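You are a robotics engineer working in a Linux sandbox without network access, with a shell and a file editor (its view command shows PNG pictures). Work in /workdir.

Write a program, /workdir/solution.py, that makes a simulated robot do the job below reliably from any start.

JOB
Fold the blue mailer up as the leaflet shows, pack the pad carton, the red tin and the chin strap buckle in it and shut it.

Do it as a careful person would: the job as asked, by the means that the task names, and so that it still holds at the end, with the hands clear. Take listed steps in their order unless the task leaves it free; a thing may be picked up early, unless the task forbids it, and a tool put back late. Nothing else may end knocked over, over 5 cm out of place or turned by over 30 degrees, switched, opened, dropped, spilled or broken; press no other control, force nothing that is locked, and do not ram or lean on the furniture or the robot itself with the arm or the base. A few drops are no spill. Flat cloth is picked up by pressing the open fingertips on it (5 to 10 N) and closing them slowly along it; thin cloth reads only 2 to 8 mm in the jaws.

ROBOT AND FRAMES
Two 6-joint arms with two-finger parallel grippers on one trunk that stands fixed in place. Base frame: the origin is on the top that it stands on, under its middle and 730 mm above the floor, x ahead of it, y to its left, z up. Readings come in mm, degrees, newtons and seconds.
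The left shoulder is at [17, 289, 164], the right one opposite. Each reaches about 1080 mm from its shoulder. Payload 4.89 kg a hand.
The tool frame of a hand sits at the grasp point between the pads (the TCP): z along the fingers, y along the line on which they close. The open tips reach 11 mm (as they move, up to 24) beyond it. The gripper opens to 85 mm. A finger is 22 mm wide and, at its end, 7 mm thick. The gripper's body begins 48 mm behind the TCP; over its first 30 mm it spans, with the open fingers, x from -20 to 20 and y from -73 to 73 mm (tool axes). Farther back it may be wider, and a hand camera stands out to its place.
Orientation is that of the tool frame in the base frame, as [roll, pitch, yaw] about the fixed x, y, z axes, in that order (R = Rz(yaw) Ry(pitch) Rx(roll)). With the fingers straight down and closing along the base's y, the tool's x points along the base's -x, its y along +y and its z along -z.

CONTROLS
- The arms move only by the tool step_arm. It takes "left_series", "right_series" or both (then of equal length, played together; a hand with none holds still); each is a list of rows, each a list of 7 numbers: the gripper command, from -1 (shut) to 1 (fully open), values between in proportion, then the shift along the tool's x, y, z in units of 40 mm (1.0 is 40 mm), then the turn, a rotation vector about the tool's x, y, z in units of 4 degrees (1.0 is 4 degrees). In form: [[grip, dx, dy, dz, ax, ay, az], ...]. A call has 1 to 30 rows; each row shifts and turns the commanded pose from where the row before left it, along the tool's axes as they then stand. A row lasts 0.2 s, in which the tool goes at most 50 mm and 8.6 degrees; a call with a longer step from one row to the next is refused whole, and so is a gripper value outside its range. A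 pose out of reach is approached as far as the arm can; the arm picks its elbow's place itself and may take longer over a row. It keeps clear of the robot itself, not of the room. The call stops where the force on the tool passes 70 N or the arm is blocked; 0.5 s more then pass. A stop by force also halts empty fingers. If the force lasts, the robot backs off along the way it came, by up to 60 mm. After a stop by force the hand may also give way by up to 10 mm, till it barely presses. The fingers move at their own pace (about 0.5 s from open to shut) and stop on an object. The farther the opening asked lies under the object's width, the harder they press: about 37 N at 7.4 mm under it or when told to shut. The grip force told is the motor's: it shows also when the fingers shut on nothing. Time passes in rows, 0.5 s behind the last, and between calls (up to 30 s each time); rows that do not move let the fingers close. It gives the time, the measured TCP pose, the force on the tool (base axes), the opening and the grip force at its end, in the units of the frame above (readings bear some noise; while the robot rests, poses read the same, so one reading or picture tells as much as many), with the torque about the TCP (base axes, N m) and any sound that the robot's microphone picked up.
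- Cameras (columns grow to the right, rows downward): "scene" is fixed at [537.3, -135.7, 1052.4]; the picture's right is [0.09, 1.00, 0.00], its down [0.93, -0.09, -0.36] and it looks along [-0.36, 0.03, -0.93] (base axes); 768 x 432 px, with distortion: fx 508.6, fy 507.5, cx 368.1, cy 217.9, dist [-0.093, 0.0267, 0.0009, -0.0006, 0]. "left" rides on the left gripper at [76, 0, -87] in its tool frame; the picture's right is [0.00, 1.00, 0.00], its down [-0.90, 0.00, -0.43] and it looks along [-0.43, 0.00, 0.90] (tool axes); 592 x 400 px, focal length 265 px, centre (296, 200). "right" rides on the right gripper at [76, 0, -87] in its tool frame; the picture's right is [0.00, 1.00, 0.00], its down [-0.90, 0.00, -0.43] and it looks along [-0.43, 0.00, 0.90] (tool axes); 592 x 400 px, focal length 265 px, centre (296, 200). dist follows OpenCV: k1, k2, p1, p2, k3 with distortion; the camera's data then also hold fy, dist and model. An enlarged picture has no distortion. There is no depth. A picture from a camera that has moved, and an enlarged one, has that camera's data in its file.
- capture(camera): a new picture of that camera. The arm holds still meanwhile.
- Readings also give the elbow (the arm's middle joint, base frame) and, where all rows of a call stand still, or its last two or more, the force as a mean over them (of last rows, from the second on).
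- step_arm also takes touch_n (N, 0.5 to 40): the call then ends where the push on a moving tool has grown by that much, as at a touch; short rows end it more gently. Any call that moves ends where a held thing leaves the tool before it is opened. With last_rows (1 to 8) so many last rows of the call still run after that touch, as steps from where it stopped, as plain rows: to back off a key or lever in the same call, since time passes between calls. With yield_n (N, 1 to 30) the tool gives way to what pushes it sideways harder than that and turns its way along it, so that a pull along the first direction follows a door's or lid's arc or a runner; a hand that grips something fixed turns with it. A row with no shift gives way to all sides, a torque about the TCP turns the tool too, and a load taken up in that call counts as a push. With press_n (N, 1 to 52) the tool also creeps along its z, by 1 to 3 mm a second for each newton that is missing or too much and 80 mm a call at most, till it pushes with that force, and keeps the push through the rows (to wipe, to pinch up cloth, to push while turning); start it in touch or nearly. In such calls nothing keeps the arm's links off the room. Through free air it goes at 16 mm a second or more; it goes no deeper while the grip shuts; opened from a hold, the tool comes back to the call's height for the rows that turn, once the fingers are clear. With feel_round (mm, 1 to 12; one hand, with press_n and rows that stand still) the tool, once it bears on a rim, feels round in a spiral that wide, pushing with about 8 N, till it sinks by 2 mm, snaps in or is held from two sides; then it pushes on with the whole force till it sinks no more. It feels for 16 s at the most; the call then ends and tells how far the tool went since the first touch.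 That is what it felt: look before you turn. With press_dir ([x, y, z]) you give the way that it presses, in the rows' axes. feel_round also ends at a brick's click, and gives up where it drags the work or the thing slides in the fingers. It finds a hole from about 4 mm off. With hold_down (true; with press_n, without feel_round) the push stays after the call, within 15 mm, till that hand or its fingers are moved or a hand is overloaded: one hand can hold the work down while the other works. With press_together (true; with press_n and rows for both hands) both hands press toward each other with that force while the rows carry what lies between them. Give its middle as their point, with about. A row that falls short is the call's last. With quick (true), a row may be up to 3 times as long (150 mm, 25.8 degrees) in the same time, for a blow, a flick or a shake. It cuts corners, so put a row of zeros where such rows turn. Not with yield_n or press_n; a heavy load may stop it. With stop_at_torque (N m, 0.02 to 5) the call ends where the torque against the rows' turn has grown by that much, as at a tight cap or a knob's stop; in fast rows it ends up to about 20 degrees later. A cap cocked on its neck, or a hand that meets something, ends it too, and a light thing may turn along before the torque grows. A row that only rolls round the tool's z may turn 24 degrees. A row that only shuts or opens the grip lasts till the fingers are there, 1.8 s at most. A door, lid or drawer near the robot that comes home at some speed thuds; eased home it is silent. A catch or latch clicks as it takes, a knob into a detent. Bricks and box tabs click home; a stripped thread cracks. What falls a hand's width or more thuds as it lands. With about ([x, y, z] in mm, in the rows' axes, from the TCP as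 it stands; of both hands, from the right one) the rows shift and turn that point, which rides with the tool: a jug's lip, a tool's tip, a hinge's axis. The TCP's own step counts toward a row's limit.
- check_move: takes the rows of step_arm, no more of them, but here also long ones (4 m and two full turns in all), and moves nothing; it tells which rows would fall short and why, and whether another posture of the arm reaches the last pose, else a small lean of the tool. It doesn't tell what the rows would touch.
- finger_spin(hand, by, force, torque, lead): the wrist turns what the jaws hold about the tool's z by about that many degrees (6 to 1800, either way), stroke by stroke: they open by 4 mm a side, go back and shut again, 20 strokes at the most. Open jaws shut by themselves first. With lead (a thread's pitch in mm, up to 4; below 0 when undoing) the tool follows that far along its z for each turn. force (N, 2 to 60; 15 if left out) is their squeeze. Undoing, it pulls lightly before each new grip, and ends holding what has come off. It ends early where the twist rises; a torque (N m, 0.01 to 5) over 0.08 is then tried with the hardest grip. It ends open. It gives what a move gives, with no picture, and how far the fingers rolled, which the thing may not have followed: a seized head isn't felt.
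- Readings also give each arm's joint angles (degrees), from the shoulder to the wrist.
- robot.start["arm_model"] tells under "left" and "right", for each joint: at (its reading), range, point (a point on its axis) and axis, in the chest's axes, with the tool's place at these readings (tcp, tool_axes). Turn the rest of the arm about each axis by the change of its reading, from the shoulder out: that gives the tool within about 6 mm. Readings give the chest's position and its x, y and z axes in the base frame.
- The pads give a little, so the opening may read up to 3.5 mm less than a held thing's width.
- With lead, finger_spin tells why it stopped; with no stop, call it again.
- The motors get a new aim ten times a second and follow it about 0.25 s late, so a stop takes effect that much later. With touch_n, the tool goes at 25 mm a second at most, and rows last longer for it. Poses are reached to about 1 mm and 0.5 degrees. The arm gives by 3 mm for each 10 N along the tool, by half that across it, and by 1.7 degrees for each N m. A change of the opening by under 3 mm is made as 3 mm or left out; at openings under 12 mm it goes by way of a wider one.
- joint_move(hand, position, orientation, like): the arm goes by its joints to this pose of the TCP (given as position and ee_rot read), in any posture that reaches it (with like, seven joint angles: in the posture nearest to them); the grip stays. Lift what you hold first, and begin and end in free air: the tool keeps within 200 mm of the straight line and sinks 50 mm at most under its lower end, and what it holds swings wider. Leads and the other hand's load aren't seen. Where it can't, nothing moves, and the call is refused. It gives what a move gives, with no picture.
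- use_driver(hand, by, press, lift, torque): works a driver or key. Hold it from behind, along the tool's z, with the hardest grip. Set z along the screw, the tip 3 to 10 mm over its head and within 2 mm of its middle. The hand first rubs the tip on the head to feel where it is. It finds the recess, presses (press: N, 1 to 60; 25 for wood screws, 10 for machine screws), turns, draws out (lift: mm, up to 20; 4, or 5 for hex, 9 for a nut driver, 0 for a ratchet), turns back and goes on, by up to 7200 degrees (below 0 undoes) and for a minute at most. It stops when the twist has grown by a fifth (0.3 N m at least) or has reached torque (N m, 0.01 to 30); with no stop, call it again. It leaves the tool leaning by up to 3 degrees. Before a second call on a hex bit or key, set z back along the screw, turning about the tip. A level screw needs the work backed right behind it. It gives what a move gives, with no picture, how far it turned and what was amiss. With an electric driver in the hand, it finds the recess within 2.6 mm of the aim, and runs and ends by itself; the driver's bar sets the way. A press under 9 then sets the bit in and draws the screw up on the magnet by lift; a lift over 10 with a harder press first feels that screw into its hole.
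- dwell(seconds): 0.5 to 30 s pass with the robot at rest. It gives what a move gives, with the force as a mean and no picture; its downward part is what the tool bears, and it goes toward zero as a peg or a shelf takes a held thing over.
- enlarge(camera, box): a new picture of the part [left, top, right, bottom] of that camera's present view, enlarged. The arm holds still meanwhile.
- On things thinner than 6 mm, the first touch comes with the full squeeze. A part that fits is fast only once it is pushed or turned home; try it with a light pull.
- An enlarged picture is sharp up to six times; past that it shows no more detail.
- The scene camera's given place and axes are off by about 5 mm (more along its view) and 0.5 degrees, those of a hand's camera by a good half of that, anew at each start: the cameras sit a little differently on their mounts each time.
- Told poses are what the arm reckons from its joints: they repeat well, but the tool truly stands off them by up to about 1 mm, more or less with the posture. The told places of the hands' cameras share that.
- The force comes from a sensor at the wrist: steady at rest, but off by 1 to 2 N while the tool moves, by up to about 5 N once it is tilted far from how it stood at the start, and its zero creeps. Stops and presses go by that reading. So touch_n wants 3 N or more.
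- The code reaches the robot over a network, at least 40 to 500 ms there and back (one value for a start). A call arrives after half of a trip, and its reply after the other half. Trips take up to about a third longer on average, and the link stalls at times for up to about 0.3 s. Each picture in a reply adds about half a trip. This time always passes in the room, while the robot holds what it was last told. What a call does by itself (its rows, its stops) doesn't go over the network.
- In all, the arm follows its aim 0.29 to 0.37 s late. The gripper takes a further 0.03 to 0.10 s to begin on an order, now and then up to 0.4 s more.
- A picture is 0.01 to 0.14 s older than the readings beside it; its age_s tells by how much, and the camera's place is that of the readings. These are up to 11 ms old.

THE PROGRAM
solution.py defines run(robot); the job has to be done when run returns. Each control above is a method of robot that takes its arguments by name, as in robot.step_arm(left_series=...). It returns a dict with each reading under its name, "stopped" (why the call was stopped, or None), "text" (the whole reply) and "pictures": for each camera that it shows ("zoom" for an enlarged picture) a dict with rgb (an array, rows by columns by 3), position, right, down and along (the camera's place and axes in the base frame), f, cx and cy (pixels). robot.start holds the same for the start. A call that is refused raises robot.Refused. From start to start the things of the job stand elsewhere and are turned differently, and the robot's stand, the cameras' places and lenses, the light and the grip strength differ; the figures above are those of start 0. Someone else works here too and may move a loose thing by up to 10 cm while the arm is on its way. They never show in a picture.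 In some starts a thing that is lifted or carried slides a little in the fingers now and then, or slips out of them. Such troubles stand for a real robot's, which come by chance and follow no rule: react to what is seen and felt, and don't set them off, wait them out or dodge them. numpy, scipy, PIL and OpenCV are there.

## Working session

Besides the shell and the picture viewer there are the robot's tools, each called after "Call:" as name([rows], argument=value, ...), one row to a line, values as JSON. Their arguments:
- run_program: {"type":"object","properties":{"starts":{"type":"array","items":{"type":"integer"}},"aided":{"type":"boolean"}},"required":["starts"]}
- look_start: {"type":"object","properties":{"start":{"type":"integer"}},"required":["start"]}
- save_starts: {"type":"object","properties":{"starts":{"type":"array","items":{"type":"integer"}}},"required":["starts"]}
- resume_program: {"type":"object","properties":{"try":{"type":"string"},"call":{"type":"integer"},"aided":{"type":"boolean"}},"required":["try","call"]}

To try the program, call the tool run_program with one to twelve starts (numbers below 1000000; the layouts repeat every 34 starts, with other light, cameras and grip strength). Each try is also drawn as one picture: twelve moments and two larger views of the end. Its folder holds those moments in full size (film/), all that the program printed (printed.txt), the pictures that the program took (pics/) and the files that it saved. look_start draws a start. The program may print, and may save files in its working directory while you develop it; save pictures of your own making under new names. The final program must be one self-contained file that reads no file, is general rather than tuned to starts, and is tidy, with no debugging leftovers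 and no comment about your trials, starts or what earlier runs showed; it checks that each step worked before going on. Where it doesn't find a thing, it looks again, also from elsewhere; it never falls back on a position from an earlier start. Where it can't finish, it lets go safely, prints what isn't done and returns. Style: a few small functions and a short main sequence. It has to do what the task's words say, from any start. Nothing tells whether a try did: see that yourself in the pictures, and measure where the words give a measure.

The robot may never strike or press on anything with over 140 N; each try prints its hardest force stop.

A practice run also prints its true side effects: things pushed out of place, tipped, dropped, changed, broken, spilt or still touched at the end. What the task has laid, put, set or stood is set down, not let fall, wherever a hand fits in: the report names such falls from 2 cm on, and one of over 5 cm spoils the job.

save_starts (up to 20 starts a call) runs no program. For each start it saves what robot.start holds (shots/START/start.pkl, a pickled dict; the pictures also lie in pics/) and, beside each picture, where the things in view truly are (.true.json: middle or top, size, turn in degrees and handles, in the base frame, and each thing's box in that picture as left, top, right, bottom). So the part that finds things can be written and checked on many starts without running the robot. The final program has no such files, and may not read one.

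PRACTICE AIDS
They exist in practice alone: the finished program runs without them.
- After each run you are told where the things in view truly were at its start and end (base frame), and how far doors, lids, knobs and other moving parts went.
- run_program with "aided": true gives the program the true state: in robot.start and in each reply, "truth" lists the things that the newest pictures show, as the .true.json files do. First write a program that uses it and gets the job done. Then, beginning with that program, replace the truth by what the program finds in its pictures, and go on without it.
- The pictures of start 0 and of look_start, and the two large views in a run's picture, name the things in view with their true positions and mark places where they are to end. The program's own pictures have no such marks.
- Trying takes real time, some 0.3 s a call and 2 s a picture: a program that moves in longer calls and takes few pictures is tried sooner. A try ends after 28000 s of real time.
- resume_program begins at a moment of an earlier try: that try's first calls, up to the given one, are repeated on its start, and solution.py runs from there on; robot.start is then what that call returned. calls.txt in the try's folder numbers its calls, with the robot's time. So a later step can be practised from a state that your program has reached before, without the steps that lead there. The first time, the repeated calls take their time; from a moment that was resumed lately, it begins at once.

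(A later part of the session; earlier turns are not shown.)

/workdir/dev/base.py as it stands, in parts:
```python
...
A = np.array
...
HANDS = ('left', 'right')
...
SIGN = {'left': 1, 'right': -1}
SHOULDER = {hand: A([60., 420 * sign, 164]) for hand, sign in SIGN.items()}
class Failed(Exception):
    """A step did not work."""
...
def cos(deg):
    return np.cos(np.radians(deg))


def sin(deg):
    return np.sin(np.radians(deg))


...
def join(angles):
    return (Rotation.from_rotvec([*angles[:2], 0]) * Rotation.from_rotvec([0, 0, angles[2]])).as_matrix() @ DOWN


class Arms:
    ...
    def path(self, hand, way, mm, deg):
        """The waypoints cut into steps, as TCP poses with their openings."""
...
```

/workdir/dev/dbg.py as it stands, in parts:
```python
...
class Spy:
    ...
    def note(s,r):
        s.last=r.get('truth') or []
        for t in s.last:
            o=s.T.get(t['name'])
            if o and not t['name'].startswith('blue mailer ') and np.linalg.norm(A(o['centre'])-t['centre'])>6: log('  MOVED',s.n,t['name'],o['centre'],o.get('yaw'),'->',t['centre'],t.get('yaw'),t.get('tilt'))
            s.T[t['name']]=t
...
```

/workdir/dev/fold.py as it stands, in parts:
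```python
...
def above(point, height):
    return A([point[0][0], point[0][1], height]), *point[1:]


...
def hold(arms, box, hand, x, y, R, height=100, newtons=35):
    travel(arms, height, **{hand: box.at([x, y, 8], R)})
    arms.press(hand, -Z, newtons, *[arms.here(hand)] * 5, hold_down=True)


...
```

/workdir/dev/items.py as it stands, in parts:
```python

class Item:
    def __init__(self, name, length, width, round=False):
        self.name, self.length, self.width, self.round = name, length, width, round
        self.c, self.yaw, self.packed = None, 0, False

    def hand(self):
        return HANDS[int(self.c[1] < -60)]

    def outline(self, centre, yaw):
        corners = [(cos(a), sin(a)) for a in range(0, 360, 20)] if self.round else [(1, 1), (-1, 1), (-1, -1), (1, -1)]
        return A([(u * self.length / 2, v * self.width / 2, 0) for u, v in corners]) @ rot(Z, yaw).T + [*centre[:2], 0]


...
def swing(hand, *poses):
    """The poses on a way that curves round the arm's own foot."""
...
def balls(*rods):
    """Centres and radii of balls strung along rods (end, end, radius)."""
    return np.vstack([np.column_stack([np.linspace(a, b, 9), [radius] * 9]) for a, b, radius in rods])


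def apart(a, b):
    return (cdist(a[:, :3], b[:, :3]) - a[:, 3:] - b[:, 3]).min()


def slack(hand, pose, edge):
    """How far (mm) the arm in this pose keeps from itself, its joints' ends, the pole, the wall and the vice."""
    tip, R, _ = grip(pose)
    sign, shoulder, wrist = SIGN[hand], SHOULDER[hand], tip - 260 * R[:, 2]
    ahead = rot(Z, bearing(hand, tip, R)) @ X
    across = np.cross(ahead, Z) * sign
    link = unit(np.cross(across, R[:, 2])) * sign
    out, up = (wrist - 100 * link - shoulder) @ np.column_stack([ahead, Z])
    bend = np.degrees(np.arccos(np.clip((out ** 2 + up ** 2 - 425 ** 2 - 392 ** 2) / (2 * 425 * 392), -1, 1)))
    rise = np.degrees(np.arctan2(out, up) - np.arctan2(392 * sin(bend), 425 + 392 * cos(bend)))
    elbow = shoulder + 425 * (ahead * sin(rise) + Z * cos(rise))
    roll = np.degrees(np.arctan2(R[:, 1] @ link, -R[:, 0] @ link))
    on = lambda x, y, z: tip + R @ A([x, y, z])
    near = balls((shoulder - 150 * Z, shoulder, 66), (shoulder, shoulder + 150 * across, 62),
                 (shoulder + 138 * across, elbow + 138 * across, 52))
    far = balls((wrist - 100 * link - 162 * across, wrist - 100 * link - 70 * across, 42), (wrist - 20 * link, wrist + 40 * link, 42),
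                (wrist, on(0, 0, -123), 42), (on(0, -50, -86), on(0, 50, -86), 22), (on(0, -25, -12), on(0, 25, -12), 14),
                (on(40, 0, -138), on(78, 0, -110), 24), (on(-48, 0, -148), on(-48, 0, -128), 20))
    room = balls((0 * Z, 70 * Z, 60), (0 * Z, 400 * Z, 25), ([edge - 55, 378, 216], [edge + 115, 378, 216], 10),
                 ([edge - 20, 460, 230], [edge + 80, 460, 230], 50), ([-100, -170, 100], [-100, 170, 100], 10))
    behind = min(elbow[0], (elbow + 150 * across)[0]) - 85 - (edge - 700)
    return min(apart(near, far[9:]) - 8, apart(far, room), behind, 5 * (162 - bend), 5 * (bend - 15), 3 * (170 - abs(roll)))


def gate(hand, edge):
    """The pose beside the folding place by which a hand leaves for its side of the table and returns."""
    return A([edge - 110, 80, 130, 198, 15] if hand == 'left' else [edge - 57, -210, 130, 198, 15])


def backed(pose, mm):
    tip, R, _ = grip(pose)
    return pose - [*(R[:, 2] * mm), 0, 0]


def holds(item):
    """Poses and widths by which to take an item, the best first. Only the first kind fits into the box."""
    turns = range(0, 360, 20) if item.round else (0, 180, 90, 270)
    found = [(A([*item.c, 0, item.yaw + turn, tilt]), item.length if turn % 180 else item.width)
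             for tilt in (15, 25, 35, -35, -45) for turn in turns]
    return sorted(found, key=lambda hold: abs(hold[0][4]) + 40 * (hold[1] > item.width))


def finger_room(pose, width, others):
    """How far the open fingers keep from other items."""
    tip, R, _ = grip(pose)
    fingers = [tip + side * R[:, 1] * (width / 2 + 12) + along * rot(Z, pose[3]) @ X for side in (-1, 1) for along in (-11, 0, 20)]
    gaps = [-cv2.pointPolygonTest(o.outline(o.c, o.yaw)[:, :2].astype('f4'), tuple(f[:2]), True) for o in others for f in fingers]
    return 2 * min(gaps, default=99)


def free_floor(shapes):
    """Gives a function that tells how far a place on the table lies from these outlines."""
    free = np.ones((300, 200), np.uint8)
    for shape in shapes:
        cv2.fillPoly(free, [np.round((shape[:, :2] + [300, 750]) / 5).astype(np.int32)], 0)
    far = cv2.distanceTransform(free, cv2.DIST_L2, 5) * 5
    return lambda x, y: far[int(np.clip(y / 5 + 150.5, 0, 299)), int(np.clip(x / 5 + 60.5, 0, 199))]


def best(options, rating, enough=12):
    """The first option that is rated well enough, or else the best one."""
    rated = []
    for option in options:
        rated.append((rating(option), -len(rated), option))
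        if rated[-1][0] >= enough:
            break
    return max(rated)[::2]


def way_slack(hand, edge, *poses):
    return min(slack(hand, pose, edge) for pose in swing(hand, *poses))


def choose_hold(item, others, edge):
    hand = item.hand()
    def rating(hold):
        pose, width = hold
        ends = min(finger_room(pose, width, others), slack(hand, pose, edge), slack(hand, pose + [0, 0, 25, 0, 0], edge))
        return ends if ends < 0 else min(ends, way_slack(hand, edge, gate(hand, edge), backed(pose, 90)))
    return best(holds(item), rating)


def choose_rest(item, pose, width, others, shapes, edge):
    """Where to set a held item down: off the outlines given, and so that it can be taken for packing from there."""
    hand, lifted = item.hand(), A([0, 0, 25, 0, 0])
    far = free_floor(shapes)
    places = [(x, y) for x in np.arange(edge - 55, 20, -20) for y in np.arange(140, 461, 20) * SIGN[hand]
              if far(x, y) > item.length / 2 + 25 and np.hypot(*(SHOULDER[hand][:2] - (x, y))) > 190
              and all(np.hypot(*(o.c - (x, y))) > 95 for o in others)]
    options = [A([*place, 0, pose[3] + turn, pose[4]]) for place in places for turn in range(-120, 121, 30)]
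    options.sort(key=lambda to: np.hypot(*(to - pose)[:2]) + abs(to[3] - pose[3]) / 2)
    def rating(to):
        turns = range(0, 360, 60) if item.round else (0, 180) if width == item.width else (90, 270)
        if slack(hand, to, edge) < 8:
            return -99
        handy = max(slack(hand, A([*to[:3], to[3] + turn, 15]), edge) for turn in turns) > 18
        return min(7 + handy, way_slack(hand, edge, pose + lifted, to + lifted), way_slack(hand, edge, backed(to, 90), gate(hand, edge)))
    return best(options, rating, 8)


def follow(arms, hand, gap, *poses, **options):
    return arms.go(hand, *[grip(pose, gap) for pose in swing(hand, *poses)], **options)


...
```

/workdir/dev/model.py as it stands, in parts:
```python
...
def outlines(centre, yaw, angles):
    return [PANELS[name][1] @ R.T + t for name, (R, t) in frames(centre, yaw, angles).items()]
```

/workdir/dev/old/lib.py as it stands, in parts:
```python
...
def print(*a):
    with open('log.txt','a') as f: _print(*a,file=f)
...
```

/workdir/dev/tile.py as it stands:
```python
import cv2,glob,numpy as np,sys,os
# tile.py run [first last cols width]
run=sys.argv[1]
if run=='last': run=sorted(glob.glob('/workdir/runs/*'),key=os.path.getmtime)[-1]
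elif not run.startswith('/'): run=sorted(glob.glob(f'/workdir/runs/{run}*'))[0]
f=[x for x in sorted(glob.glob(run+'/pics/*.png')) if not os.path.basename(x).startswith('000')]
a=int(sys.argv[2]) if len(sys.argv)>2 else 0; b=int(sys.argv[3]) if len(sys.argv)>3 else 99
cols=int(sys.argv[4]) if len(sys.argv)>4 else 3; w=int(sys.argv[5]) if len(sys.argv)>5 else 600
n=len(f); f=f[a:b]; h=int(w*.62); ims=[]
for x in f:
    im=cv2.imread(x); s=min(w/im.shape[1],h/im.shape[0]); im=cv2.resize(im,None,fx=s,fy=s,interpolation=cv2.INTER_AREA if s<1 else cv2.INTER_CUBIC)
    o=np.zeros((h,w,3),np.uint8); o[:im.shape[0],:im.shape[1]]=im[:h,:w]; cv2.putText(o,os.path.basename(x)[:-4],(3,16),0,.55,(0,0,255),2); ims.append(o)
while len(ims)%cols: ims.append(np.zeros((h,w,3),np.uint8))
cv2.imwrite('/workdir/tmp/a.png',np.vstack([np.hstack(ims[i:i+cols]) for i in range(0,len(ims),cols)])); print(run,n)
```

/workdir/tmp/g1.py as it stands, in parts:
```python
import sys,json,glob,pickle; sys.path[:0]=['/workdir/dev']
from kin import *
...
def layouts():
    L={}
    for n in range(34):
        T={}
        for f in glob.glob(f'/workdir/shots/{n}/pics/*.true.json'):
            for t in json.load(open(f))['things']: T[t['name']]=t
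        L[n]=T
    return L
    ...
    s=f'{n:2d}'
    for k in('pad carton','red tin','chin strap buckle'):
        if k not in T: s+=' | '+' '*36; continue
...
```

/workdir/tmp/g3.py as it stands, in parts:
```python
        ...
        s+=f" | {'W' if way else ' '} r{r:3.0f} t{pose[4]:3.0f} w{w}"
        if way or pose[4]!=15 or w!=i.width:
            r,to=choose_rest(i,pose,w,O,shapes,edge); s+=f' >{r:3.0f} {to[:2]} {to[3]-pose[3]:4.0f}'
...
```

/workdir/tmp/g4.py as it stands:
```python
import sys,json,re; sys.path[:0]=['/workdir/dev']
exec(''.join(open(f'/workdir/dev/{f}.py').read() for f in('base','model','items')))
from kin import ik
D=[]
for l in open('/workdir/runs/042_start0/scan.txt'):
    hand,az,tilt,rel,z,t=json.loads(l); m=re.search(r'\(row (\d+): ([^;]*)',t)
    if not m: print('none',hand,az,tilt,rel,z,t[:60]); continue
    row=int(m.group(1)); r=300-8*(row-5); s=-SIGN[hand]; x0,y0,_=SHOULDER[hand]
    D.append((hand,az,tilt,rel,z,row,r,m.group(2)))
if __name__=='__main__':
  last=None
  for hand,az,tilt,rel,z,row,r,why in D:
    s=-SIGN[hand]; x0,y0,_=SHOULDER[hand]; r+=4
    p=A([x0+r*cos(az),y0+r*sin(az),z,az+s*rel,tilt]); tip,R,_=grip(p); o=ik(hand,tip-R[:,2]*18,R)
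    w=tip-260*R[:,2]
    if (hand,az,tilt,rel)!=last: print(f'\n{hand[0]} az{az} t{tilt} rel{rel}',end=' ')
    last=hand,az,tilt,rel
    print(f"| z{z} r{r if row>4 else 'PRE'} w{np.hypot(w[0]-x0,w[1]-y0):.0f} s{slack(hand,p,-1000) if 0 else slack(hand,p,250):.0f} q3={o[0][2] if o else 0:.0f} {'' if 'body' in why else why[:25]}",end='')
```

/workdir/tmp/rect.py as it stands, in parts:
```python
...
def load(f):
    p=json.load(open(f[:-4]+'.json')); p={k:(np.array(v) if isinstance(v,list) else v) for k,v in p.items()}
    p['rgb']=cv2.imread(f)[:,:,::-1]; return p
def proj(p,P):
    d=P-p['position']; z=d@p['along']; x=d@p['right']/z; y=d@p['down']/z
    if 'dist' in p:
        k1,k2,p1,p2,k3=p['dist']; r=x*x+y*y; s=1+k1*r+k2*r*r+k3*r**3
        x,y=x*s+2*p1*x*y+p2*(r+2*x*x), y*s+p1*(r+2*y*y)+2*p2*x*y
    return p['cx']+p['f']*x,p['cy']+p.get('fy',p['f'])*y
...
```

```bash
cd /workdir; python3 - <<'E'
s=open('dev/items.py').read()
s=s.replace('''    near = balls((shoulder - 150 * Z, shoulder, 66), (shoulder, shoulder + 150 * across, 62),
                 (shoulder + 138 * across, elbow + 138 * across, 52))''','''    near = balls((shoulder - 150 * Z, shoulder, 95), (shoulder, shoulder + 150 * across, 84),
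                 (shoulder + 138 * across, elbow + 138 * across, 86))''')
s=s.replace('''(wrist - 20 * link, wrist + 40 * link, 42),
                (wrist, on(0, 0, -123), 42), (on(0, -50, -86), on(0, 50, -86), 22), (on(0, -25, -12), on(0, 25, -12), 14),
                (on(40, 0, -138), on(78, 0, -110), 24), (on(-48, 0, -148), on(-48, 0, -128), 20))''','''(wrist - 20 * link, wrist + 40 * link, 42),
                (wrist, on(0, 0, -123), 40), (on(0, -50, -86), on(0, 50, -86), 28), (on(0, -25, -12), on(0, 25, -12), 21),
                (on(40, 0, -138), on(78, 0, -110), 21), (on(-48, 0, -148), on(-48, 0, -128), 20))''')
s=s.replace("min(apart(near, far[9:]) - 8, apart(far, room), behind, 5 * (162 - bend)","min(apart(near, far[18:]), apart(far, room), behind, 6 * (159 - bend)")
s=s.replace("enough=12","enough=8").replace("return best(options, rating, 8)","return best(options, rating)").replace("for turn in turns) > 18","for turn in turns) > 12")
open('dev/items.py','w').write(s)
E
python3 - <<'E' | grep -v none
import sys; sys.path[:0]=['/workdir/tmp']
from g4 import *
o=[]
for hand,az,tilt,rel,z,row,r,why in D:
    if hand!='right' or az!=25 or row<6: continue
    x0,y0,_=SHOULDER[hand]; r+=4
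    o.append(round(slack(hand,A([x0+r*cos(az),y0+r*sin(az),z,az+rel,tilt]),200)))
print(sorted(o))
E
sed -i 's/^E400=.*/E400={2,4,8,10,13,14,16,19,23,25,28,32,33}/; s/if way or pose\[4\]!=15 or w!=i.width:/if way:/' tmp/g3.py; python3 tmp/g3.py | sed 's/  */ /g'
```

```text
[-22, -22, -21, -20, -20, -20, -17, -17, -16, -15, -14, -13, -12, -11, -11, -11, -10, -10, -9, -9, -9, -9, -9, -9, -9, -8, -8, -8, -8, -8, -7, -6, -6, -6, -6, -6, -5, -5, -5, -5, -5, -4, -4, -4, -4, -4, -4, -4, -4, -3, -3, -3, -3, -3, -3, -3, -2, -2, -2, -2, -2, -2, -1, -1, -1, -1, -1, 0, 0, 0, 0, 0, 0, 1, 1, 1, 1, 1, 1, 1, 1, 2, 2, 2, 3, 3, 3, 4, 4, 4, 4, 4, 4, 4, 7, 9, 9]
 0 | r 11 t-45 w48 | W r 14 t 15 w44 > 8 [255. 280.] 30 r 26 t 15 w44 | r 10 t 25 w37 0.1s
 1 | r 11 t 25 w48 | r 15 t 25 w44 | r -4 t 25 w37 0.1s
 2 | W r 11 t 15 w48 > 8 [ 265. -360.] -30 r 21 t 15 w48 | r 10 t 15 w44 | r 18 t 25 w37 0.1s
 3 | r 5 t 15 w48 | W r 23 t 15 w44 > 8 [ 75. 220.] 0 r 20 t 15 w44 | r 18 t 15 w67 0.1s
 4 | r 11 t 15 w48 | r 26 t 15 w44 | r 16 t 25 w37 0.0s
 5 | W r 34 t 25 w80 > 8 [ 275. -360.] -30 r 15 t 15 w48 | W r 9 t 15 w44 >-37 [295. 280.] -120 r 32 t 15 w44 0.8s
 6 | W r 21 t-45 w48 > 8 [ 255. -360.] 0 r 21 t 15 w48 | r 18 t 25 w44 | r 18 t 25 w37 0.1s
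 7 | r 18 t 35 w80 | r 11 t 15 w44 | W r 21 t 15 w37 > 8 [295. 300.] 30 r 15 t 15 w37 0.1s
 8 | W r 24 t 15 w48 > 8 [ 285. -340.] 0 r 51 t 15 w48 | r 12 t 25 w44 | W r 21 t-35 w37 > 8 [105. 220.] -90 r 27 t 15 w37 0.1s
 9 | r 46 t 15 w48 | W r 11 t 15 w44 > 8 [295. 280.] -30 r 8 t 15 w44 | W r 12 t 15 w37 > 8 [ 55. 220.] 60 r 17 t 15 w37 0.1s
10 | r 47 t-35 w48 | r 34 t-35 w37 0.1s
11 | r 10 t 35 w80 | W r 10 t 15 w44 > 8 [275. 280.] 30 r 17 t 15 w44 | r 10 t-35 w37 0.1s
12 | W r 17 t 15 w48 > 8 [ 255. -360.] 0 r 13 t 15 w48 | r 12 t 15 w44 | r 6 t-35 w67 0.1s
13 | r 9 t 25 w48 | r 14 t 15 w44 | r 60 t-35 w67 0.1s
14 | r 13 t 35 w48 | r 16 t 15 w44 | r 32 t 15 w37 0.1s
15 | r 49 t-35 w48 | r 11 t 15 w44 | W r 15 t 15 w37 >-46 [295. 300.] -90 r 12 t 15 w37 0.5s
16 | r 9 t 35 w80 | W r 31 t 15 w44 > 8 [205. 260.] 0 r 14 t 15 w44 | W r 28 t 15 w37 > 8 [ 45. 160.] -60 r 13 t 15 w37 0.1s
17 | W r 10 t 15 w48 > 8 [ 255. -360.] 0 r 26 t 15 w48 | r 40 t 25 w67 0.0s
18 | r 9 t 15 w48 | W r 15 t 15 w44 > 8 [ 35. 200.] -30 r 8 t 15 w44 | r 12 t 25 w37 0.1s
19 | r 23 t 25 w80 | r 34 t 25 w37 0.0s
20 | r 18 t 35 w48 | r 16 t 15 w44 | W r 13 t 15 w37 > 8 [ 55. 220.] 30 r 22 t 15 w37 0.1s
21 | r 15 t 15 w80 | W r 46 t 15 w44 > 8 [215. 280.] 0 r 10 t 15 w44 | r 15 t-45 w67 0.1s
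22 | r 20 t-35 w48 | W r 8 t 15 w44 > -0 [295. 280.] 30 r 18 t 15 w44 | r 30 t 25 w67 0.8s
23 | r 59 t 15 w48 | W r 50 t 15 w44 > 8 [205. 260.] 30 r 9 t 15 w44 | W r 19 t 15 w37 > 8 [ 45. 160.] -60 r 13 t 15 w37 0.9s
24 | r 12 t 15 w48 | W r 33 t 15 w44 > 8 [295. 280.] 0 r 19 t 15 w44 | W r 99 t 15 w37 > 8 [ 55. 220.] 0 r 22 t 15 w37 0.0s
25 | W r 59 t 15 w48 > 8 [ 325. -360.] 0 r 54 t 15 w48 | r 13 t 15 w44 | W r 36 t 15 w37 > 8 [305. 300.] 30 r 12 t 15 w37 0.1s
26 | W r 22 t-45 w48 > 8 [ 255. -360.] 0 r 25 t 15 w48 | r 9 t 15 w44 | W r 17 t 15 w37 > 8 [295. 300.] 30 r 15 t 15 w37 0.1s
27 | r 23 t 35 w48 | W r 21 t 15 w44 > 8 [235. 280.] 60 r 9 t 15 w44 | W r 67 t-35 w37 > 8 [ 55. 220.] -30 r 12 t 15 w37 0.1s
28 | W r 18 t 25 w48 > 8 [ 45. -220.] -30 r 20 t 15 w48 | r 20 t 15 w44 | r 28 t 25 w37 0.1s
29 | r 13 t 25 w48 | W r 9 t 15 w44 > 8 [215. 300.] 30 r 10 t 15 w44 | r 20 t 25 w37 0.1s
30 | r 10 t 15 w48 | W r 15 t 15 w44 > 8 [ 35. 200.] -120 r 13 t 15 w44 | r 26 t 15 w37 0.1s
31 | r 49 t-35 w48 | W r 26 t 15 w44 > 8 [295. 280.] 60 r 16 t 15 w44 | W r 31 t 15 w37 > 8 [ 55. 220.] 0 r 15 t 15 w37 0.1s
32 | r 23 t 25 w48 | W r 43 t 15 w44 > 8 [225. 280.] 30 r 12 t 15 w44 | r 44 t-35 w67 0.3s
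33 | r 34 t-35 w48 | W r 21 t 15 w44 > 8 [ 85. 200.] 30 r 21 t 15 w44 | r 25 t 25 w37 0.1s
```

```bash
cd /workdir; cat > tmp/g6.py <<'E'
import sys; sys.path[:0]=['/workdir/dev','/workdir/tmp']
from g1 import layouts
exec(''.join(open(f'/workdir/dev/{f}.py').read() for f in('base','model','items')))
L=layouts(); ims=[]
E400={2,4,8,10,13,14,16,19,23,25,28,32,33}
for n in map(int,sys.argv[1:]):
    T=L[n]; edge=400 if n in E400 else 350
    m=T['blue mailer']; c0=A(m['centre'][:2]); c1=A([edge-80,-60])
    shapes=[s for t in np.linspace(0,1,6) for s in outlines(c0+t*(c1-c0),m['yaw'],{})]+[s for y in np.arange(m['yaw'],-73,-5) for s in outlines(c1,y,{'front':85})]
    im=np.full((560,1100,3),255,np.uint8); px=lambda P:np.round(A(P)[...,[1,0]]+[560,130]).astype(np.int32)
    for s in shapes: cv2.fillPoly(im,[px(s)],(255,220,200))
    for s in outlines(c0,m['yaw'],{}): cv2.polylines(im,[px(s)],True,(200,0,0))
    for h in HANDS:
        cv2.circle(im,px(SHOULDER[h]).tolist(),75,(0,0,0))
        for x in range(5,edge-40,10):
            for y in range(100,520,10):
                p=A([x,y*SIGN[h]]); 
                v=max(slack(h,A([*p,0,a,15]),edge) for a in range(0,360,45)) if np.hypot(*(p-SHOULDER[h][:2]))>140 else -1
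                if v>12: cv2.circle(im,px(p).tolist(),1,(0,160,0),-1)
    for k,sz in(('pad carton',(80,48)),('red tin',(44,44,True)),('chin strap buckle',(67,37))):
        if k in T: cv2.polylines(im,[px(Item(k,*sz).outline(T[k]['centre'],T[k]['yaw']))],True,(0,0,255),2)
    cv2.circle(im,px([0,0]).tolist(),50,(0,0,0)); cv2.line(im,(0,edge+130),(1100,edge+130),(0,0,0)); cv2.putText(im,str(n),(10,30),0,1,(0,0,0))
    ims.append(cv2.resize(im,None,fx=.7,fy=.7,interpolation=cv2.INTER_AREA))
cv2.imwrite('/workdir/tmp/a.png',np.vstack([np.hstack(ims[i:i+2]) for i in range(0,len(ims),2)]))
E
python3 tmp/g6.py 5 15 22 12
```

```text
(no output)
```

View /workdir/tmp/a.png

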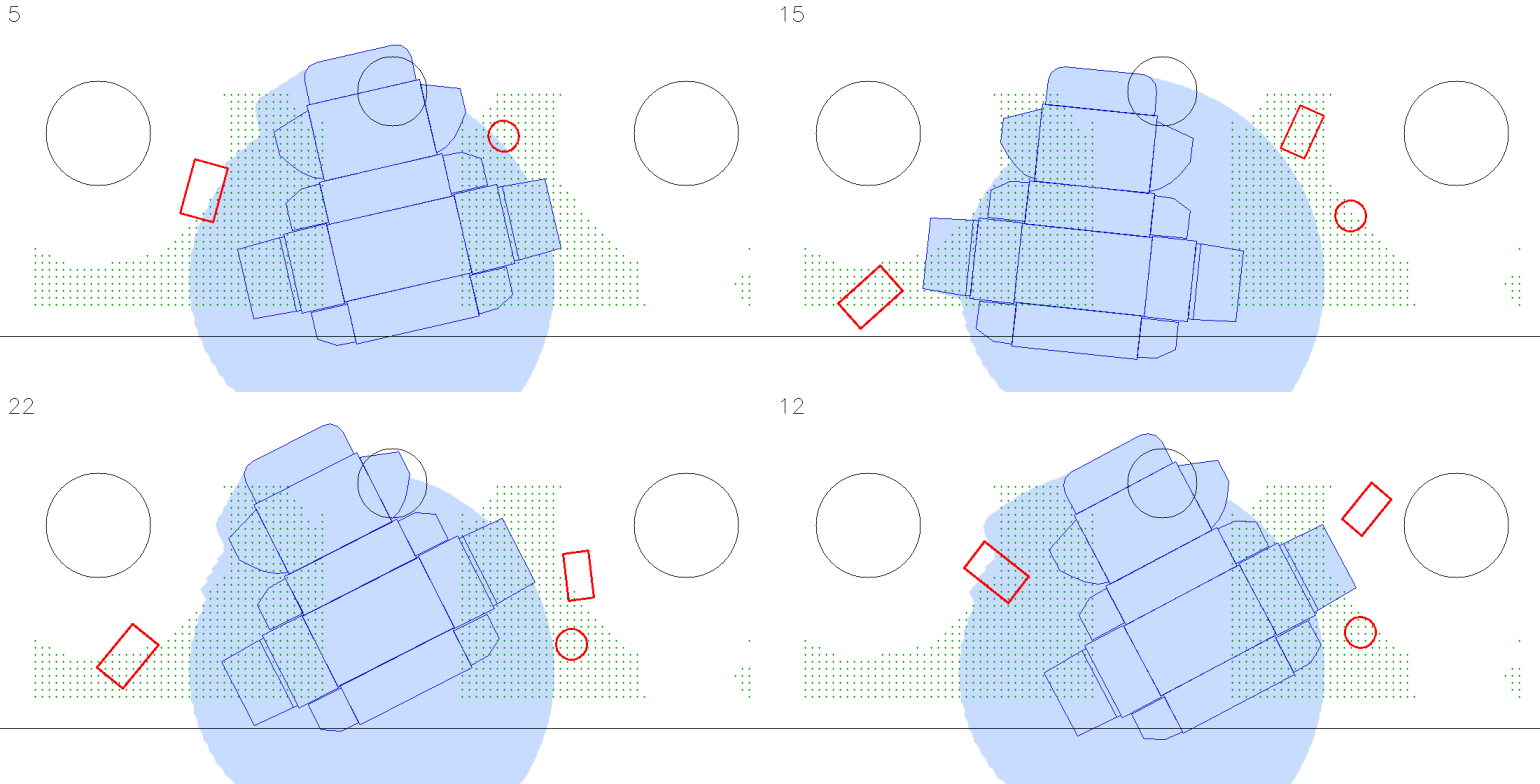

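```bash
cd /workdir; python3 - <<'E'
s=open('dev/items.py').read()
a=s.index('def free_floor'); b=s.index('def follow')
new='''def free_floor(shapes):
    """Gives a function that tells how far an outline keeps from these outlines, seen from above."""
    cell = lambda points: np.clip(np.round(points[:, :2] / 4 + [75, 190]).astype(np.int32), 0, [249, 379])
    free = np.ones((380, 250), np.uint8)
    for shape in shapes:
        cv2.fillPoly(free, [cell(shape)], 0)
    far = cv2.distanceTransform(free, cv2.DIST_L2, 5).T * 4
    return lambda outline: far[tuple(cell(np.vstack([outline, (outline + np.roll(outline, 1, 0)) / 2])).T)].min()


def best(options, rating, enough=8):
    """The first option that is rated well enough, or else the best one; with its rating."""
    rated = [(-99, 1, None)]
    for option in options:
        rated.append((rating(option), -len(rated), option))
        if rated[-1][0] >= enough:
            break
    return max(rated)[::2]


def way_slack(hand, edge, *poses):
    return min(slack(hand, pose, edge) for pose in swing(hand, *poses))


def choose_rest(item, pose, width, others, far, edge):
    """Where to set a held item down out of the way, if possible so that it can be packed from there."""
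    hand, near = item.hand(), free_floor([o.outline(o.c, o.yaw) for o in others])
    def rating(to):
        outline = item.outline(to, item.yaw + to[3] - pose[3])
        if far(outline) < 16 or near(outline) < 36 or outline[:, 0].max() > edge - 15 or slack(hand, to, edge) < 7:
            return -99
        turns = range(0, 360, 60) if item.round else (0, 180) if width == item.width else (90, 270)
        handy = any(slack(hand, A([*to[:3], to[3] + turn, 15]), edge) > 12 for turn in turns)
        return min(7 + handy, way_slack(hand, edge, pose + LIFT, to + LIFT), way_slack(hand, edge, backed(to, 90), gate(hand, edge)))
    options = [A([x, y * SIGN[hand], 0, pose[3] + turn, pose[4]])
               for x in np.arange(edge - 55, 5, -20) for y in range(140, 461, 20) for turn in range(-120, 121, 30)]
    return best(sorted(options, key=lambda to: np.hypot(*(to - pose)[:2]) + abs(to[3] - pose[3]) / 2), rating)


def packable(item, pose, width):
    return pose[4] == 15 and width == item.width


def choose_hold(item, others, far, edge, packing):
    """A hold that the arm can reach, and from which it can go on to the box or to a place of rest."""
    hand = item.hand()
    def rating(hold):
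        pose, width = hold
        room = min(finger_room(pose, width, others), slack(hand, pose, edge))
        if room > -10:
            room = min(room, way_slack(hand, edge, pose, backed(pose, 90), gate(hand, edge)))
        if room < -10 or packing and packable(item, *hold):
            return room
        return min(room, choose_rest(item, pose, width, others, far, edge)[0])
    return best(holds(item), rating, 8 if packing else 7)


'''
s=s[:a]+new+s[b:]
s=s.replace('''class Item:''','''LIFT = A([0, 0, 24, 0, 0])


class Item:''')
open('dev/items.py','w').write(s)
E
cat > tmp/g3.py <<'E'
import sys,time; sys.path[:0]=['/workdir/dev','/workdir/tmp']
from g1 import layouts
exec(''.join(open(f'/workdir/dev/{f}.py').read() for f in('base','model','items')))
np.set_printoptions(suppress=True,precision=0)
rng=np.random.default_rng(int(sys.argv[1])); J=float(sys.argv[2])
E400={2,4,8,10,13,14,16,19,23,25,28,32,33}
for n,T in layouts().items():
    edge=400 if n in E400 else 350
    m=T['blue mailer']; c0=A(m['centre'][:2]); c1=A([edge-80,-60])
    far=free_floor([s for t in np.linspace(0,1,6) for s in outlines(c0+t*(c1-c0),m['yaw'],{})]+[s for y in np.arange(m['yaw'],-73,-5) for s in outlines(c1,y,{'front':85})])
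    now=free_floor(outlines(c0,m['yaw'],{}))
    far2=free_floor([Item('',330,260).outline(c1,-72)])
    I=[]
    for k,sz in(('pad carton',(80,48)),('red tin',(44,44,True)),('chin strap buckle',(67,37))):
        if k in T:
            i=Item(k,*sz)
            for _ in range(99):
                i.c=A(T[k]['centre'][:2])+rng.uniform(-J,J,2); i.yaw=T[k]['yaw']+rng.uniform(-J,J); o=i.outline(i.c,i.yaw)
                if now(o)>5 and o[:,0].max()<edge and all(np.hypot(*(j.c-i.c))>66 for j in I) and np.hypot(*(i.c-SHOULDER[i.hand()][:2]))>127 and i.c[0]>0 and np.hypot(*i.c)>110: break
            I.append(i)
    s=f'{n:2d}'; t0=time.time(); worst=99
    for i in I:
        O=[o for o in I if o is not i]
        if far(i.outline(i.c,i.yaw))<10:
            r,(pose,w)=choose_hold(i,O,far,edge,False); r2,to=choose_rest(i,pose,w,O,far,edge); worst=min(worst,r)
            s+=f" | W{i.name[-3:]} r{r:.0f} {pose} w{w} >{r2:.0f} {to}"
            i.c=to[:2]; i.yaw+=to[3]-pose[3]
    for k,i in enumerate(I):
        O=I[k+1:]
        for _ in range(3):
            r,(pose,w)=choose_hold(i,O,far2,edge,True); worst=min(worst,r)
            if packable(i,pose,w): break
            r2,to=choose_rest(i,pose,w,O,far2,edge); s+=f" | R{i.name[-3:]} r{r:.0f} {pose} w{w} >{r2:.0f} {to}"
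            i.c=to[:2]; i.yaw+=to[3]-pose[3]
        else: worst=-50
        if r<8: s+=f' | P{i.name[-3:]} r{r:.0f} {pose}'
    if worst<7 or time.time()-t0>8: print(s,f'{time.time()-t0:.1f}s')
E
(python3 tmp/g3.py 0 0; echo) | sed 's/  */ /g' & python3 tmp/g3.py 1 60 | sed 's/  */ /g' > tmp/o.txt; wait; cat tmp/o.txt
```

```text
 1 | Rton r6 [ 13. -264. 0. 127. 25.] w48 >8 [ 75. -220. 0. 97. 25.] | Rtin r8 [192. 347. 0. 314. 25.] w44 >8 [215. 300. 0. 314. 25.] | Rkle r-4 [277. 378. 0. 320. 25.] w37 >1 [275. 380. 0. 290. 25.] | Rkle r5 [275. 380. 0. 290. 25.] w37 >5 [275. 380. 0. 290. 25.] | Rkle r5 [275. 380. 0. 290. 25.] w37 >5 [275. 380. 0. 290. 25.] | Pkle r5 [275. 380. 0. 290. 25.] 57.3s
 3 | Wtin r8 [170. 230. 0. -98. 15.] w44 >8 [175. 260. 0. -68. 15.] | Pton r5 [ -5. -256. 0. 95. 15.] | Rkle r8 [241. 331. 0. -46. 15.] w67 >8 [255. 260. 0. -46. 15.] 4.9s
 8 | Wton r8 [ 316. -286. 0. 25. 15.] w48 >8 [ 285. -300. 0. 25. 15.] | Wkle r8 [ 163. 222. 0. -164. -35.] w37 >8 [ 85. 200. 0. -194. -35.] | Rtin r8 [160. 318. 0. 306. 25.] w44 >8 [165. 260. 0. 306. 25.] | Rkle r8 [ 85. 200. 0. -194. -35.] w37 >8 [ 85. 200. 0. -194. -35.] | Rkle r8 [ 85. 200. 0. -194. -35.] w37 >8 [ 85. 200. 0. -194. -35.] | Rkle r8 [ 85. 200. 0. -194. -35.] w37 >8 [ 85. 200. 0. -194. -35.] 1.2s
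10 | Rton r8 [ 239. -368. 0. 171. -35.] w48 >8 [ 245. -380. 0. 171. -35.] | Rkle r8 [ 186. 249. 0. -175. -35.] w37 >8 [ 185. 240. 0. -175. -35.] 28.6s
12 | Wton r8 [ 127. -237. 0. 52. 15.] w48 >8 [ 255. -360. 0. 52. 15.] | Rkle r6 [ 37. 292. 0. 51. -35.] w67 >8 [ 35. 220. 0. 141. -35.] | Rkle r8 [ 35. 220. 0. 141. -35.] w67 >8 [ 35. 220. 0. 141. -35.] | Rkle r8 [ 35. 220. 0. 141. -35.] w67 >8 [ 35. 220. 0. 141. -35.] 33.6s
13 | Rton r8 [ 214. -405. 0. 38. 25.] w48 >8 [ 265. -400. 0. 38. 25.] | Rkle r8 [104. 225. 0. 128. -35.] w67 >8 [105. 220. 0. 158. -35.] 15.3s
17 | Wton r8 [ 251. -311. 0. 13. 15.] w48 >8 [ 255. -340. 0. 13. 15.] | Rkle r8 [177. 287. 0. 302. 25.] w67 >8 [235. 280. 0. 302. 25.] | Rkle r8 [235. 280. 0. 302. 15.] w67 >8 [235. 280. 0. 302. 15.] | Rkle r8 [235. 280. 0. 302. 15.] w67 >8 [235. 280. 0. 302. 15.] 0.9s
32 | Wtin r8 [156. 158. 0. -5. 15.] w44 >8 [ 45. 140. 0. -5. 15.] | Rton r8 [ 216. -365. 0. 44. 25.] w48 >8 [ 245. -340. 0. 44. 25.] | Rkle r8 [ 2. 209. 0. 127. -35.] w67 >8 [ 25. 200. 0. 127. -35.] | Rkle r8 [ 25. 200. 0. 127. -35.] w67 >8 [ 25. 200. 0. 127. -35.] | Rkle r8 [ 25. 200. 0. 127. -35.] w67 >8 [ 25. 200. 0. 127. -35.] 22.2s

 1 | Rton r8 [ 24. -293. 0. 258. -45.] w80 >8 [ 15. -220. 0. 228. -45.] | Rtin r8 [193. 348. 0. 304. 25.] w44 >8 [235. 320. 0. 304. 25.] | Rkle r-11 [235. 416. 0. 432. 25.] w67 >-49 [275. 460. 0. 462. 25.] | Rkle r-23 [275. 460. 0. 462. -45.] w67 >8 [275. 320. 0. 432. -45.] | Rkle r8 [275. 320. 0. 252. 35.] w67 >8 [275. 320. 0. 252. 35.] 18.5s
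 6 | Rton r3 [ 106. -300. 0. 114. 35.] w80 >3 [ 115. -280. 0. 114. 35.] | Rton r8 [ 115. -280. 0. 204. -45.] w48 >8 [ 115. -240. 0. 234. -45.] | Rtin r8 [ 70. 256. 0. 255. 25.] w44 >8 [ 75. 220. 0. 285. 25.] | Rkle r8 [120. 305. 0. -56. 35.] w37 >8 [175. 260. 0. -56. 35.] 26.2s
10 | Rton r8 [ 214. -334. 0. 411. 25.] w80 >8 [ 265. -340. 0. 411. 25.] | Rkle r8 [135. 305. 0. -80. 35.] w67 >8 [185. 240. 0. -80. 35.] 13.2s
12 | Wton r7 [ 86. -236. 0. 99. 15.] w80 >8 [ 275. -360. 0. 39. 15.] | Wtin r8 [239. 256. 0. 257. 15.] w44 >8 [255. 280. 0. 257. 15.] | Rkle r8 [ 41. 286. 0. 106. -45.] w67 >8 [ 15. 220. 0. 136. -45.] | Rkle r8 [ 15. 220. 0. 136. -35.] w67 >8 [ 15. 220. 0. 136. -35.] | Rkle r8 [ 15. 220. 0. 136. -35.] w67 >8 [ 15. 220. 0. 136. -35.] 44.2s
13 | Wton r8 [ 268. -369. 0. 59. 15.] w48 >8 [ 285. -380. 0. 59. 15.] | Rkle r8 [ 58. 208. 0. 169. -45.] w37 >8 [ 65. 180. 0. 169. -45.] | Rkle r8 [ 65. 180. 0. 169. -35.] w37 >8 [ 65. 180. 0. 169. -35.] | Rkle r8 [ 65. 180. 0. 169. -35.] w37 >8 [ 65. 180. 0. 169. -35.] 7.7s
14 | Wton r8 [ 126. -271. 0. 57. 25.] w48 >8 [ 245. -360. 0. 27. 25.] | Wkle r8 [276. 259. 0. 270. 15.] w37 >8 [285. 280. 0. 270. 15.] | Rtin r8 [ 33. 193. 0. 109. -35.] w44 >8 [ 25. 200. 0. 109. -35.] | Rtin r8 [ 25. 200. 0. 109. -35.] w44 >8 [ 25. 200. 0. 109. -35.] | Rtin r8 [ 25. 200. 0. 109. -35.] w44 >8 [ 25. 200. 0. 109. -35.] 7.7s
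17 | Rton r8 [ 194. -363. 0. 69. 35.] w48 >8 [ 235. -340. 0. 39. 35.] | Rkle r8 [194. 341. 0. 284. 35.] w67 >8 [235. 320. 0. 254. 35.] | Rkle r8 [235. 320. 0. -16. 25.] w37 >8 [235. 320. 0. -16. 25.] | Rkle r8 [235. 320. 0. -16. 25.] w37 >8 [235. 320. 0. -16. 25.] 1.8s
21 | Wtin r8 [ 255. 226. 0. -110. 15.] w44 >8 [ 255. 280. 0. -110. 15.] | Rton r8 [ 217. -394. 0. 63. 35.] w48 >8 [ 255. -380. 0. 33. 35.] | Rkle r8 [ 53. 265. 0. 134. -45.] w67 >8 [ 15. 220. 0. 134. -45.] | Rkle r8 [ 15. 220. 0. 134. -35.] w67 >8 [ 15. 220. 0. 134. -35.] | Rkle r8 [ 15. 220. 0. 134. -35.] w67 >8 [ 15. 220. 0. 134. -35.] 38.5s<string>:307: RuntimeWarning: overflow encountered in multiply
<string>:307: RuntimeWarning: overflow encountered in multiply
```

```bash
cd /workdir; python3 - <<'E'
s=open('dev/items.py').read()
a=s.index('def free_floor'); b=s.index('def follow')
new='''def free_floor(shapes):
    """Gives a function that tells how far an outline keeps from these outlines, seen from above."""
    cell = lambda points: np.clip(np.round(points[:, :2] / 4 + [75, 190]).astype(np.int32), 0, [249, 379])
    free = np.ones((380, 250), np.uint8)
    for shape in shapes:
        cv2.fillPoly(free, [cell(shape)], 0)
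    far = np.minimum(cv2.distanceTransform(free, cv2.DIST_L2, 5).T, 99) * 4
    return lambda outline: far[tuple(cell(np.vstack([outline, (outline + np.roll(outline, 1, 0)) / 2])).T)].min()


def best(options, rating, enough):
    """The first option that is rated well enough, or else the best one; with its rating."""
    rated = [(-99, 1, None)]
    for option in options:
        rated.append((rating(option), -len(rated), option))
        if rated[-1][0] >= enough:
            break
    return max(rated)[::2]


def way_slack(hand, edge, *poses):
    return min(slack(hand, pose, edge) for pose in swing(hand, *poses))


def access(hand, edge, pose):
    """The slack in a pose and on the way from it to the gate."""
    there = slack(hand, pose, edge)
    return there if there < -20 else way_slack(hand, edge, pose, backed(pose, 90), gate(hand, edge))


def choose_rest(item, pose, width, others, far, edge, packing):
    """Where to set a held item down: out of the way, or else where it can be gripped anew for packing."""
    hand, near = item.hand(), free_floor([o.outline(o.c, o.yaw) for o in others])
    turns = range(0, 360, 60) if item.round else (0, 180) if width == item.width else (90, 270)
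    def rating(to):
        outline = item.outline(to, item.yaw + to[3] - pose[3])
        if far(outline) < 16 or near(outline) < 36 or outline[:, 0].max() > edge - 15 or slack(hand, to, edge) < 7:
            return -99
        if packing and all(access(hand, edge, A([*to[:3], to[3] + turn, 15])) < 12 for turn in turns):
            return -99
        return min(way_slack(hand, edge, pose + LIFT, to + LIFT), access(hand, edge, to))
    options = [A([x, y * SIGN[hand], 0, pose[3] + turn, pose[4]])
               for x in np.arange(edge - 55, 5, -20) for y in range(140, 461, 20) for turn in range(-150, 181, 30)]
    aim = gate(hand, edge) if packing else pose
    options.sort(key=lambda to: np.hypot(*(to - aim)[:2]) + abs(to[3] - pose[3]) / 2)
    return best(options, rating, min(7, slack(hand, pose + LIFT, edge) - 2))


def choose_hold(item, others, far, edge, packing):
    """A hold that the arm can reach, and the place of rest that it leads to: none if it leads straight into the box."""
    rating = lambda hold: min(finger_room(*hold, others), access(item.hand(), edge, hold[0]))
    ranked = sorted([(min(rating(hold), 7), hold) for hold in holds(item)], key=lambda rated: -rated[0])
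    for room, (pose, width) in ranked:
        if packing and room > 3 and pose[4] == 15 and width == item.width:
            return pose, width, None
    for room, (pose, width) in ranked[:8]:
        way, to = choose_rest(item, pose, width, others, far, edge, packing)
        if way > min(room, 5) - 4 and room > -25:
            return pose, width, to
    raise Failed(f'the {item.name} is out of reach')


'''
s=s[:a]+new+s[b:]
open('dev/items.py','w').write(s)
s=open('tmp/g3.py').read()
a=s.index("    s=f'{n:2d}'")
s=s[:a]+'''    s=f'{n:2d}'; t0=time.time(); worst=99; cnt=0
    try:
      for k,i in enumerate(I+I):
        packing=k>=len(I); O=I[k-len(I)+1:] if packing else [o for o in I if o is not i]
        for _ in range(3):
            if not packing and far(i.outline(i.c,i.yaw))>=10: break
            pose,w,to=choose_hold(i,O,far2 if packing else far,edge,packing); r=access(i.hand(),edge,pose); cnt+=1
            if to is None: break
            r=min(r,way_slack(i.hand(),edge,pose+LIFT,to+LIFT)); worst=min(worst,r)
            s+=f" | {'WR'[packing]}{i.name[-3:]} r{r:.0f} {pose} w{w} >{to}"
            i.c=to[:2]; i.yaw+=to[3]-pose[3]
        else: worst=-50
    except Failed as e: s+=f' {e} {i.c} {i.yaw:.0f}'; worst=-99
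    print(s+f' {time.time()-t0:.1f}s' if worst<5 or time.time()-t0>8 else f'{n}:{cnt}',end='\\n' if worst<5 or time.time()-t0>8 else ' ')
'''
open('tmp/g3.py','w').write(s)
E
(python3 tmp/g3.py 0 0; echo) | sed 's/  */ /g' & python3 tmp/g3.py 1 60 | sed 's/  */ /g' > tmp/o.txt; wait; cat tmp/o.txt
```

```text
0:6 1 | Rton r6 [ 13. -264. 0. 127. 25.] w48 >[ 295. -300. 0. 97. 25.] | Rtin r15 [192. 347. 0. 314. 25.] w44 >[215. 140. 0. 284. 25.] | Rkle r-4 [277. 378. 0. 320. 25.] w37 >[235. 160. 0. 290. 25.] 1.6s
2:5 3:5 4:4 5:5 6:7 7:5 8:6 9:5 10:2 11:6 12:5 13:5 14:4 15:5 16:6 17:4 18:5 19:4 20:5 21:6 22:6 23:5 24:5 25:5 26:6 27:7 28:6 29:7 30:4 31:6 32:6 33:6 
0:5 1 | Rton r15 [ 24. -293. 0. 258. -45.] w80 >[ 275. -300. 0. 228. -45.] | Rtin r10 [193. 348. 0. 304. 25.] w44 >[215. 140. 0. 274. 25.] the chin strap buckle is out of reach [235. 416.] 162 35.6s
2:3 3:6 4:5 5:5 6 | Rton r3 [ 106. -300. 0. 114. 35.] w80 >[ 275. -280. 0. 114. 35.] | Rtin r10 [ 70. 256. 0. 255. 25.] w44 >[215. 140. 0. 255. 25.] | Rkle r12 [120. 305. 0. -56. 35.] w37 >[235. 160. 0. -56. 35.] 0.9s
7:7 8:6 9:6 10:4 11:6 12:7 13:5 14:6 15:6 16:6 17:4 18:5 19:3 20:7 21:6 22:6 23:5 24:6 25:5 26:7 27:6 28:7 29:6 30:5 31:6 32:6 33:5 
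```

```bash
cd /workdir; python3 dev/tile.py 041_start46 0 12 4 480
```

```text
/workdir/runs/041_start46 11
```

View /workdir/tmp/a.png

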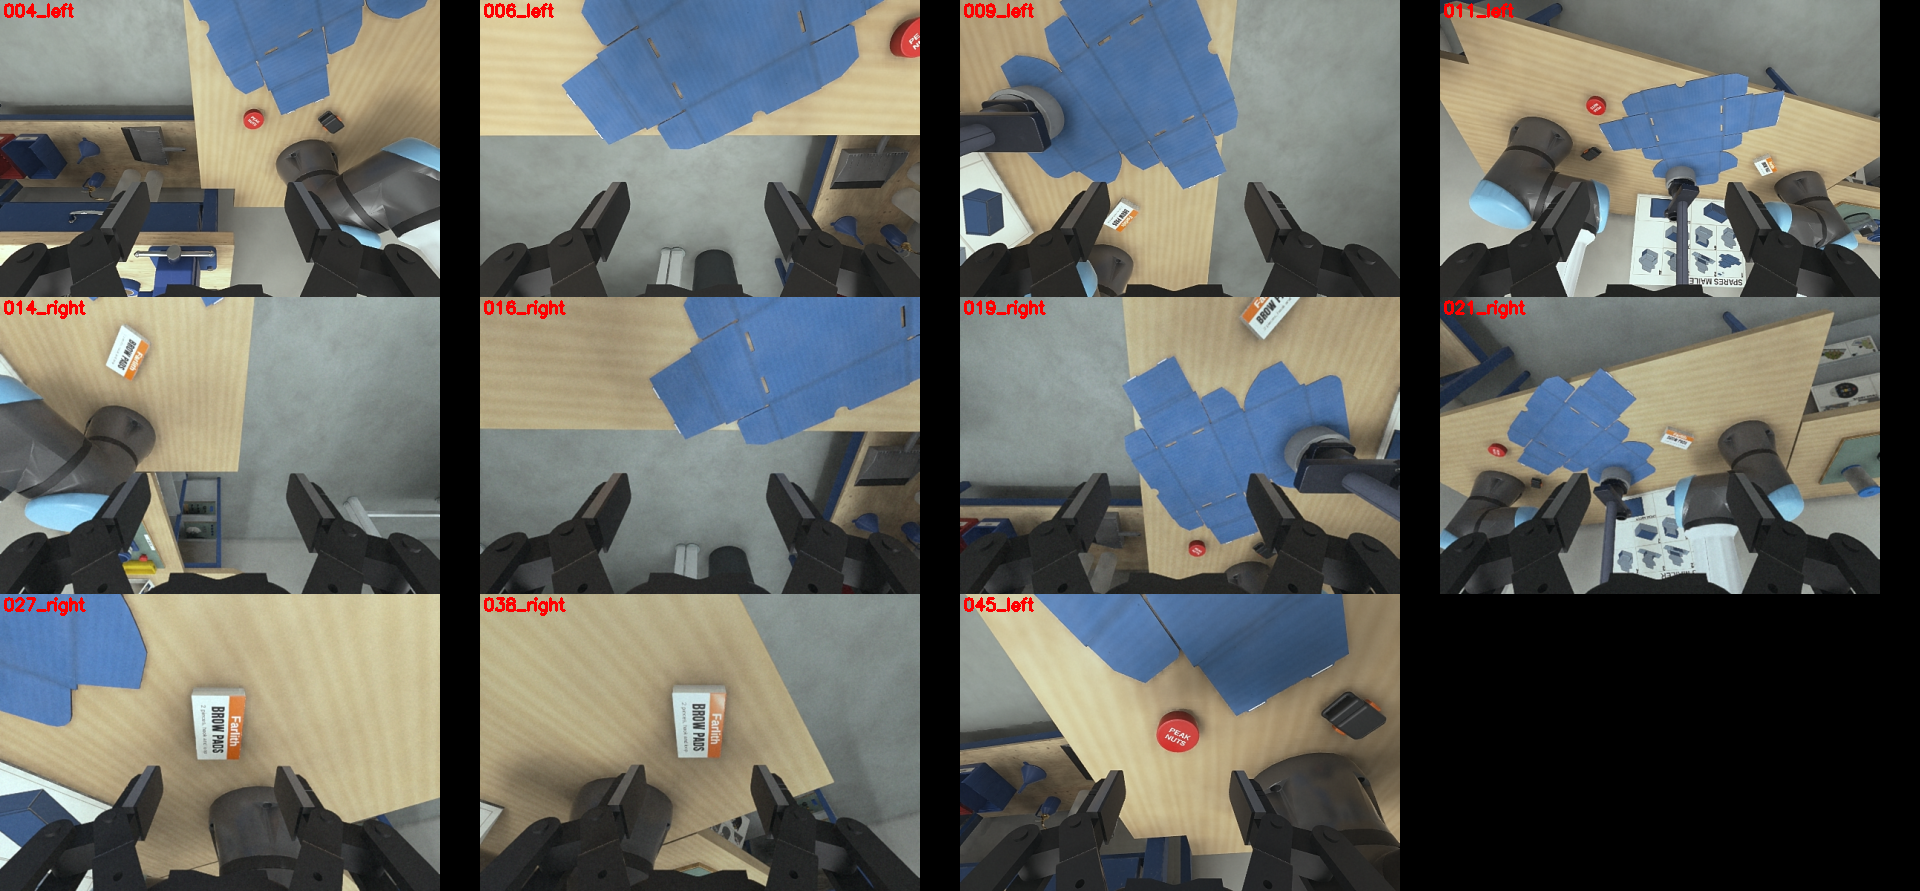

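```bash
cd /workdir; cat > tmp/c1.py <<'E'
import sys,json,glob; sys.path[:0]=['/workdir/tmp']
from rect import *
np.set_printoptions(suppress=True,precision=2,linewidth=200)
def col(p,P):
    u,v=proj(p,np.array(P,float)); 
    if not(3<u<p['rgb'].shape[1]-3 and 3<v<p['rgb'].shape[0]-3): return None
    return np.median(p['rgb'][int(v)-1:int(v)+2,int(u)-1:int(u)+2].reshape(-1,3),0)+1.
S={}
for n in range(34):
    p=load(f'shots/{n}/pics/000_scene.png'); T={t['name']:t for t in json.load(open(f'shots/{n}/pics/000_scene.true.json'))['things']}
    for k,P in(('blue',T['blue mailer']['centre']),('wood',[330,-300,0]),('floor',[700,0,-730])):
        c=col(p,P)
        if c is not None: S.setdefault(k,[]).append([(c[2]-c[0])/(c[2]+c[0]),(c[0]-c[1])/(c[0]+c[1]),c.mean()])
    for cam in('left','right'):
        im=cv2.imread(f'shots/{n}/pics/000_{cam}.png')[:,:,::-1]; c=np.median(im[100:220,200:390].reshape(-1,3),0)
        if cam=='right': S.setdefault('hfloor',[]).append([(c[2]-c[0])/(c[2]+c[0]),(c[0]-c[1])/(c[0]+c[1]),c.mean()])
for k,v in S.items(): print(k); print(np.percentile(v,[0,10,25,50,75,90,100],axis=0).T)
E
python3 tmp/c1.py; python3 - <<'E'
import cv2,glob,numpy as np
fs=[f for n in(35,41,46,39,53,65) for f in sorted(glob.glob(f'/workdir/runs/041_start{n}/pics/*.png'))[11:]]
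ims=[]
for f in fs:
    im=cv2.imread(f)[60:260,146:446].copy(); cv2.putText(im,f[23:25]+' '+f[-13:-4],(3,14),0,.45,(0,0,255),1); ims.append(im)
print(len(ims))
while len(ims)%6: ims.append(ims[0]*0)
cv2.imwrite('/workdir/tmp/a.png',np.vstack([np.hstack(ims[i:i+6]) for i in range(0,len(ims),6)]))
E
```

```text
blue
[[  0.01   0.29   0.32   0.33   0.35   0.37   0.39]
 [ -0.22  -0.2   -0.19  -0.18  -0.17  -0.15  -0.02]
 [108.33 119.47 126.67 136.83 148.33 152.7  224.33]]
wood
[[ -0.24  -0.21  -0.18  -0.17  -0.13  -0.04   0.32]
 [ -0.17   0.01   0.03   0.04   0.06   0.07   0.08]
 [136.33 150.43 159.33 177.83 185.67 195.27 222.  ]]
hfloor
[[ -0.05  -0.04  -0.02   0.     0.03   0.06   0.22]
 [ -0.15  -0.05  -0.04  -0.03  -0.01   0.     0.  ]
 [131.   142.5  153.42 169.   181.67 184.9  209.67]]
floor
[[ -0.07  -0.03  -0.02  -0.01   0.04   0.05   0.06]
 [ -0.06  -0.04  -0.03  -0.02  -0.01   0.     0.03]
 [ 79.   145.63 153.92 177.5  184.25 191.1  191.33]]
22
```

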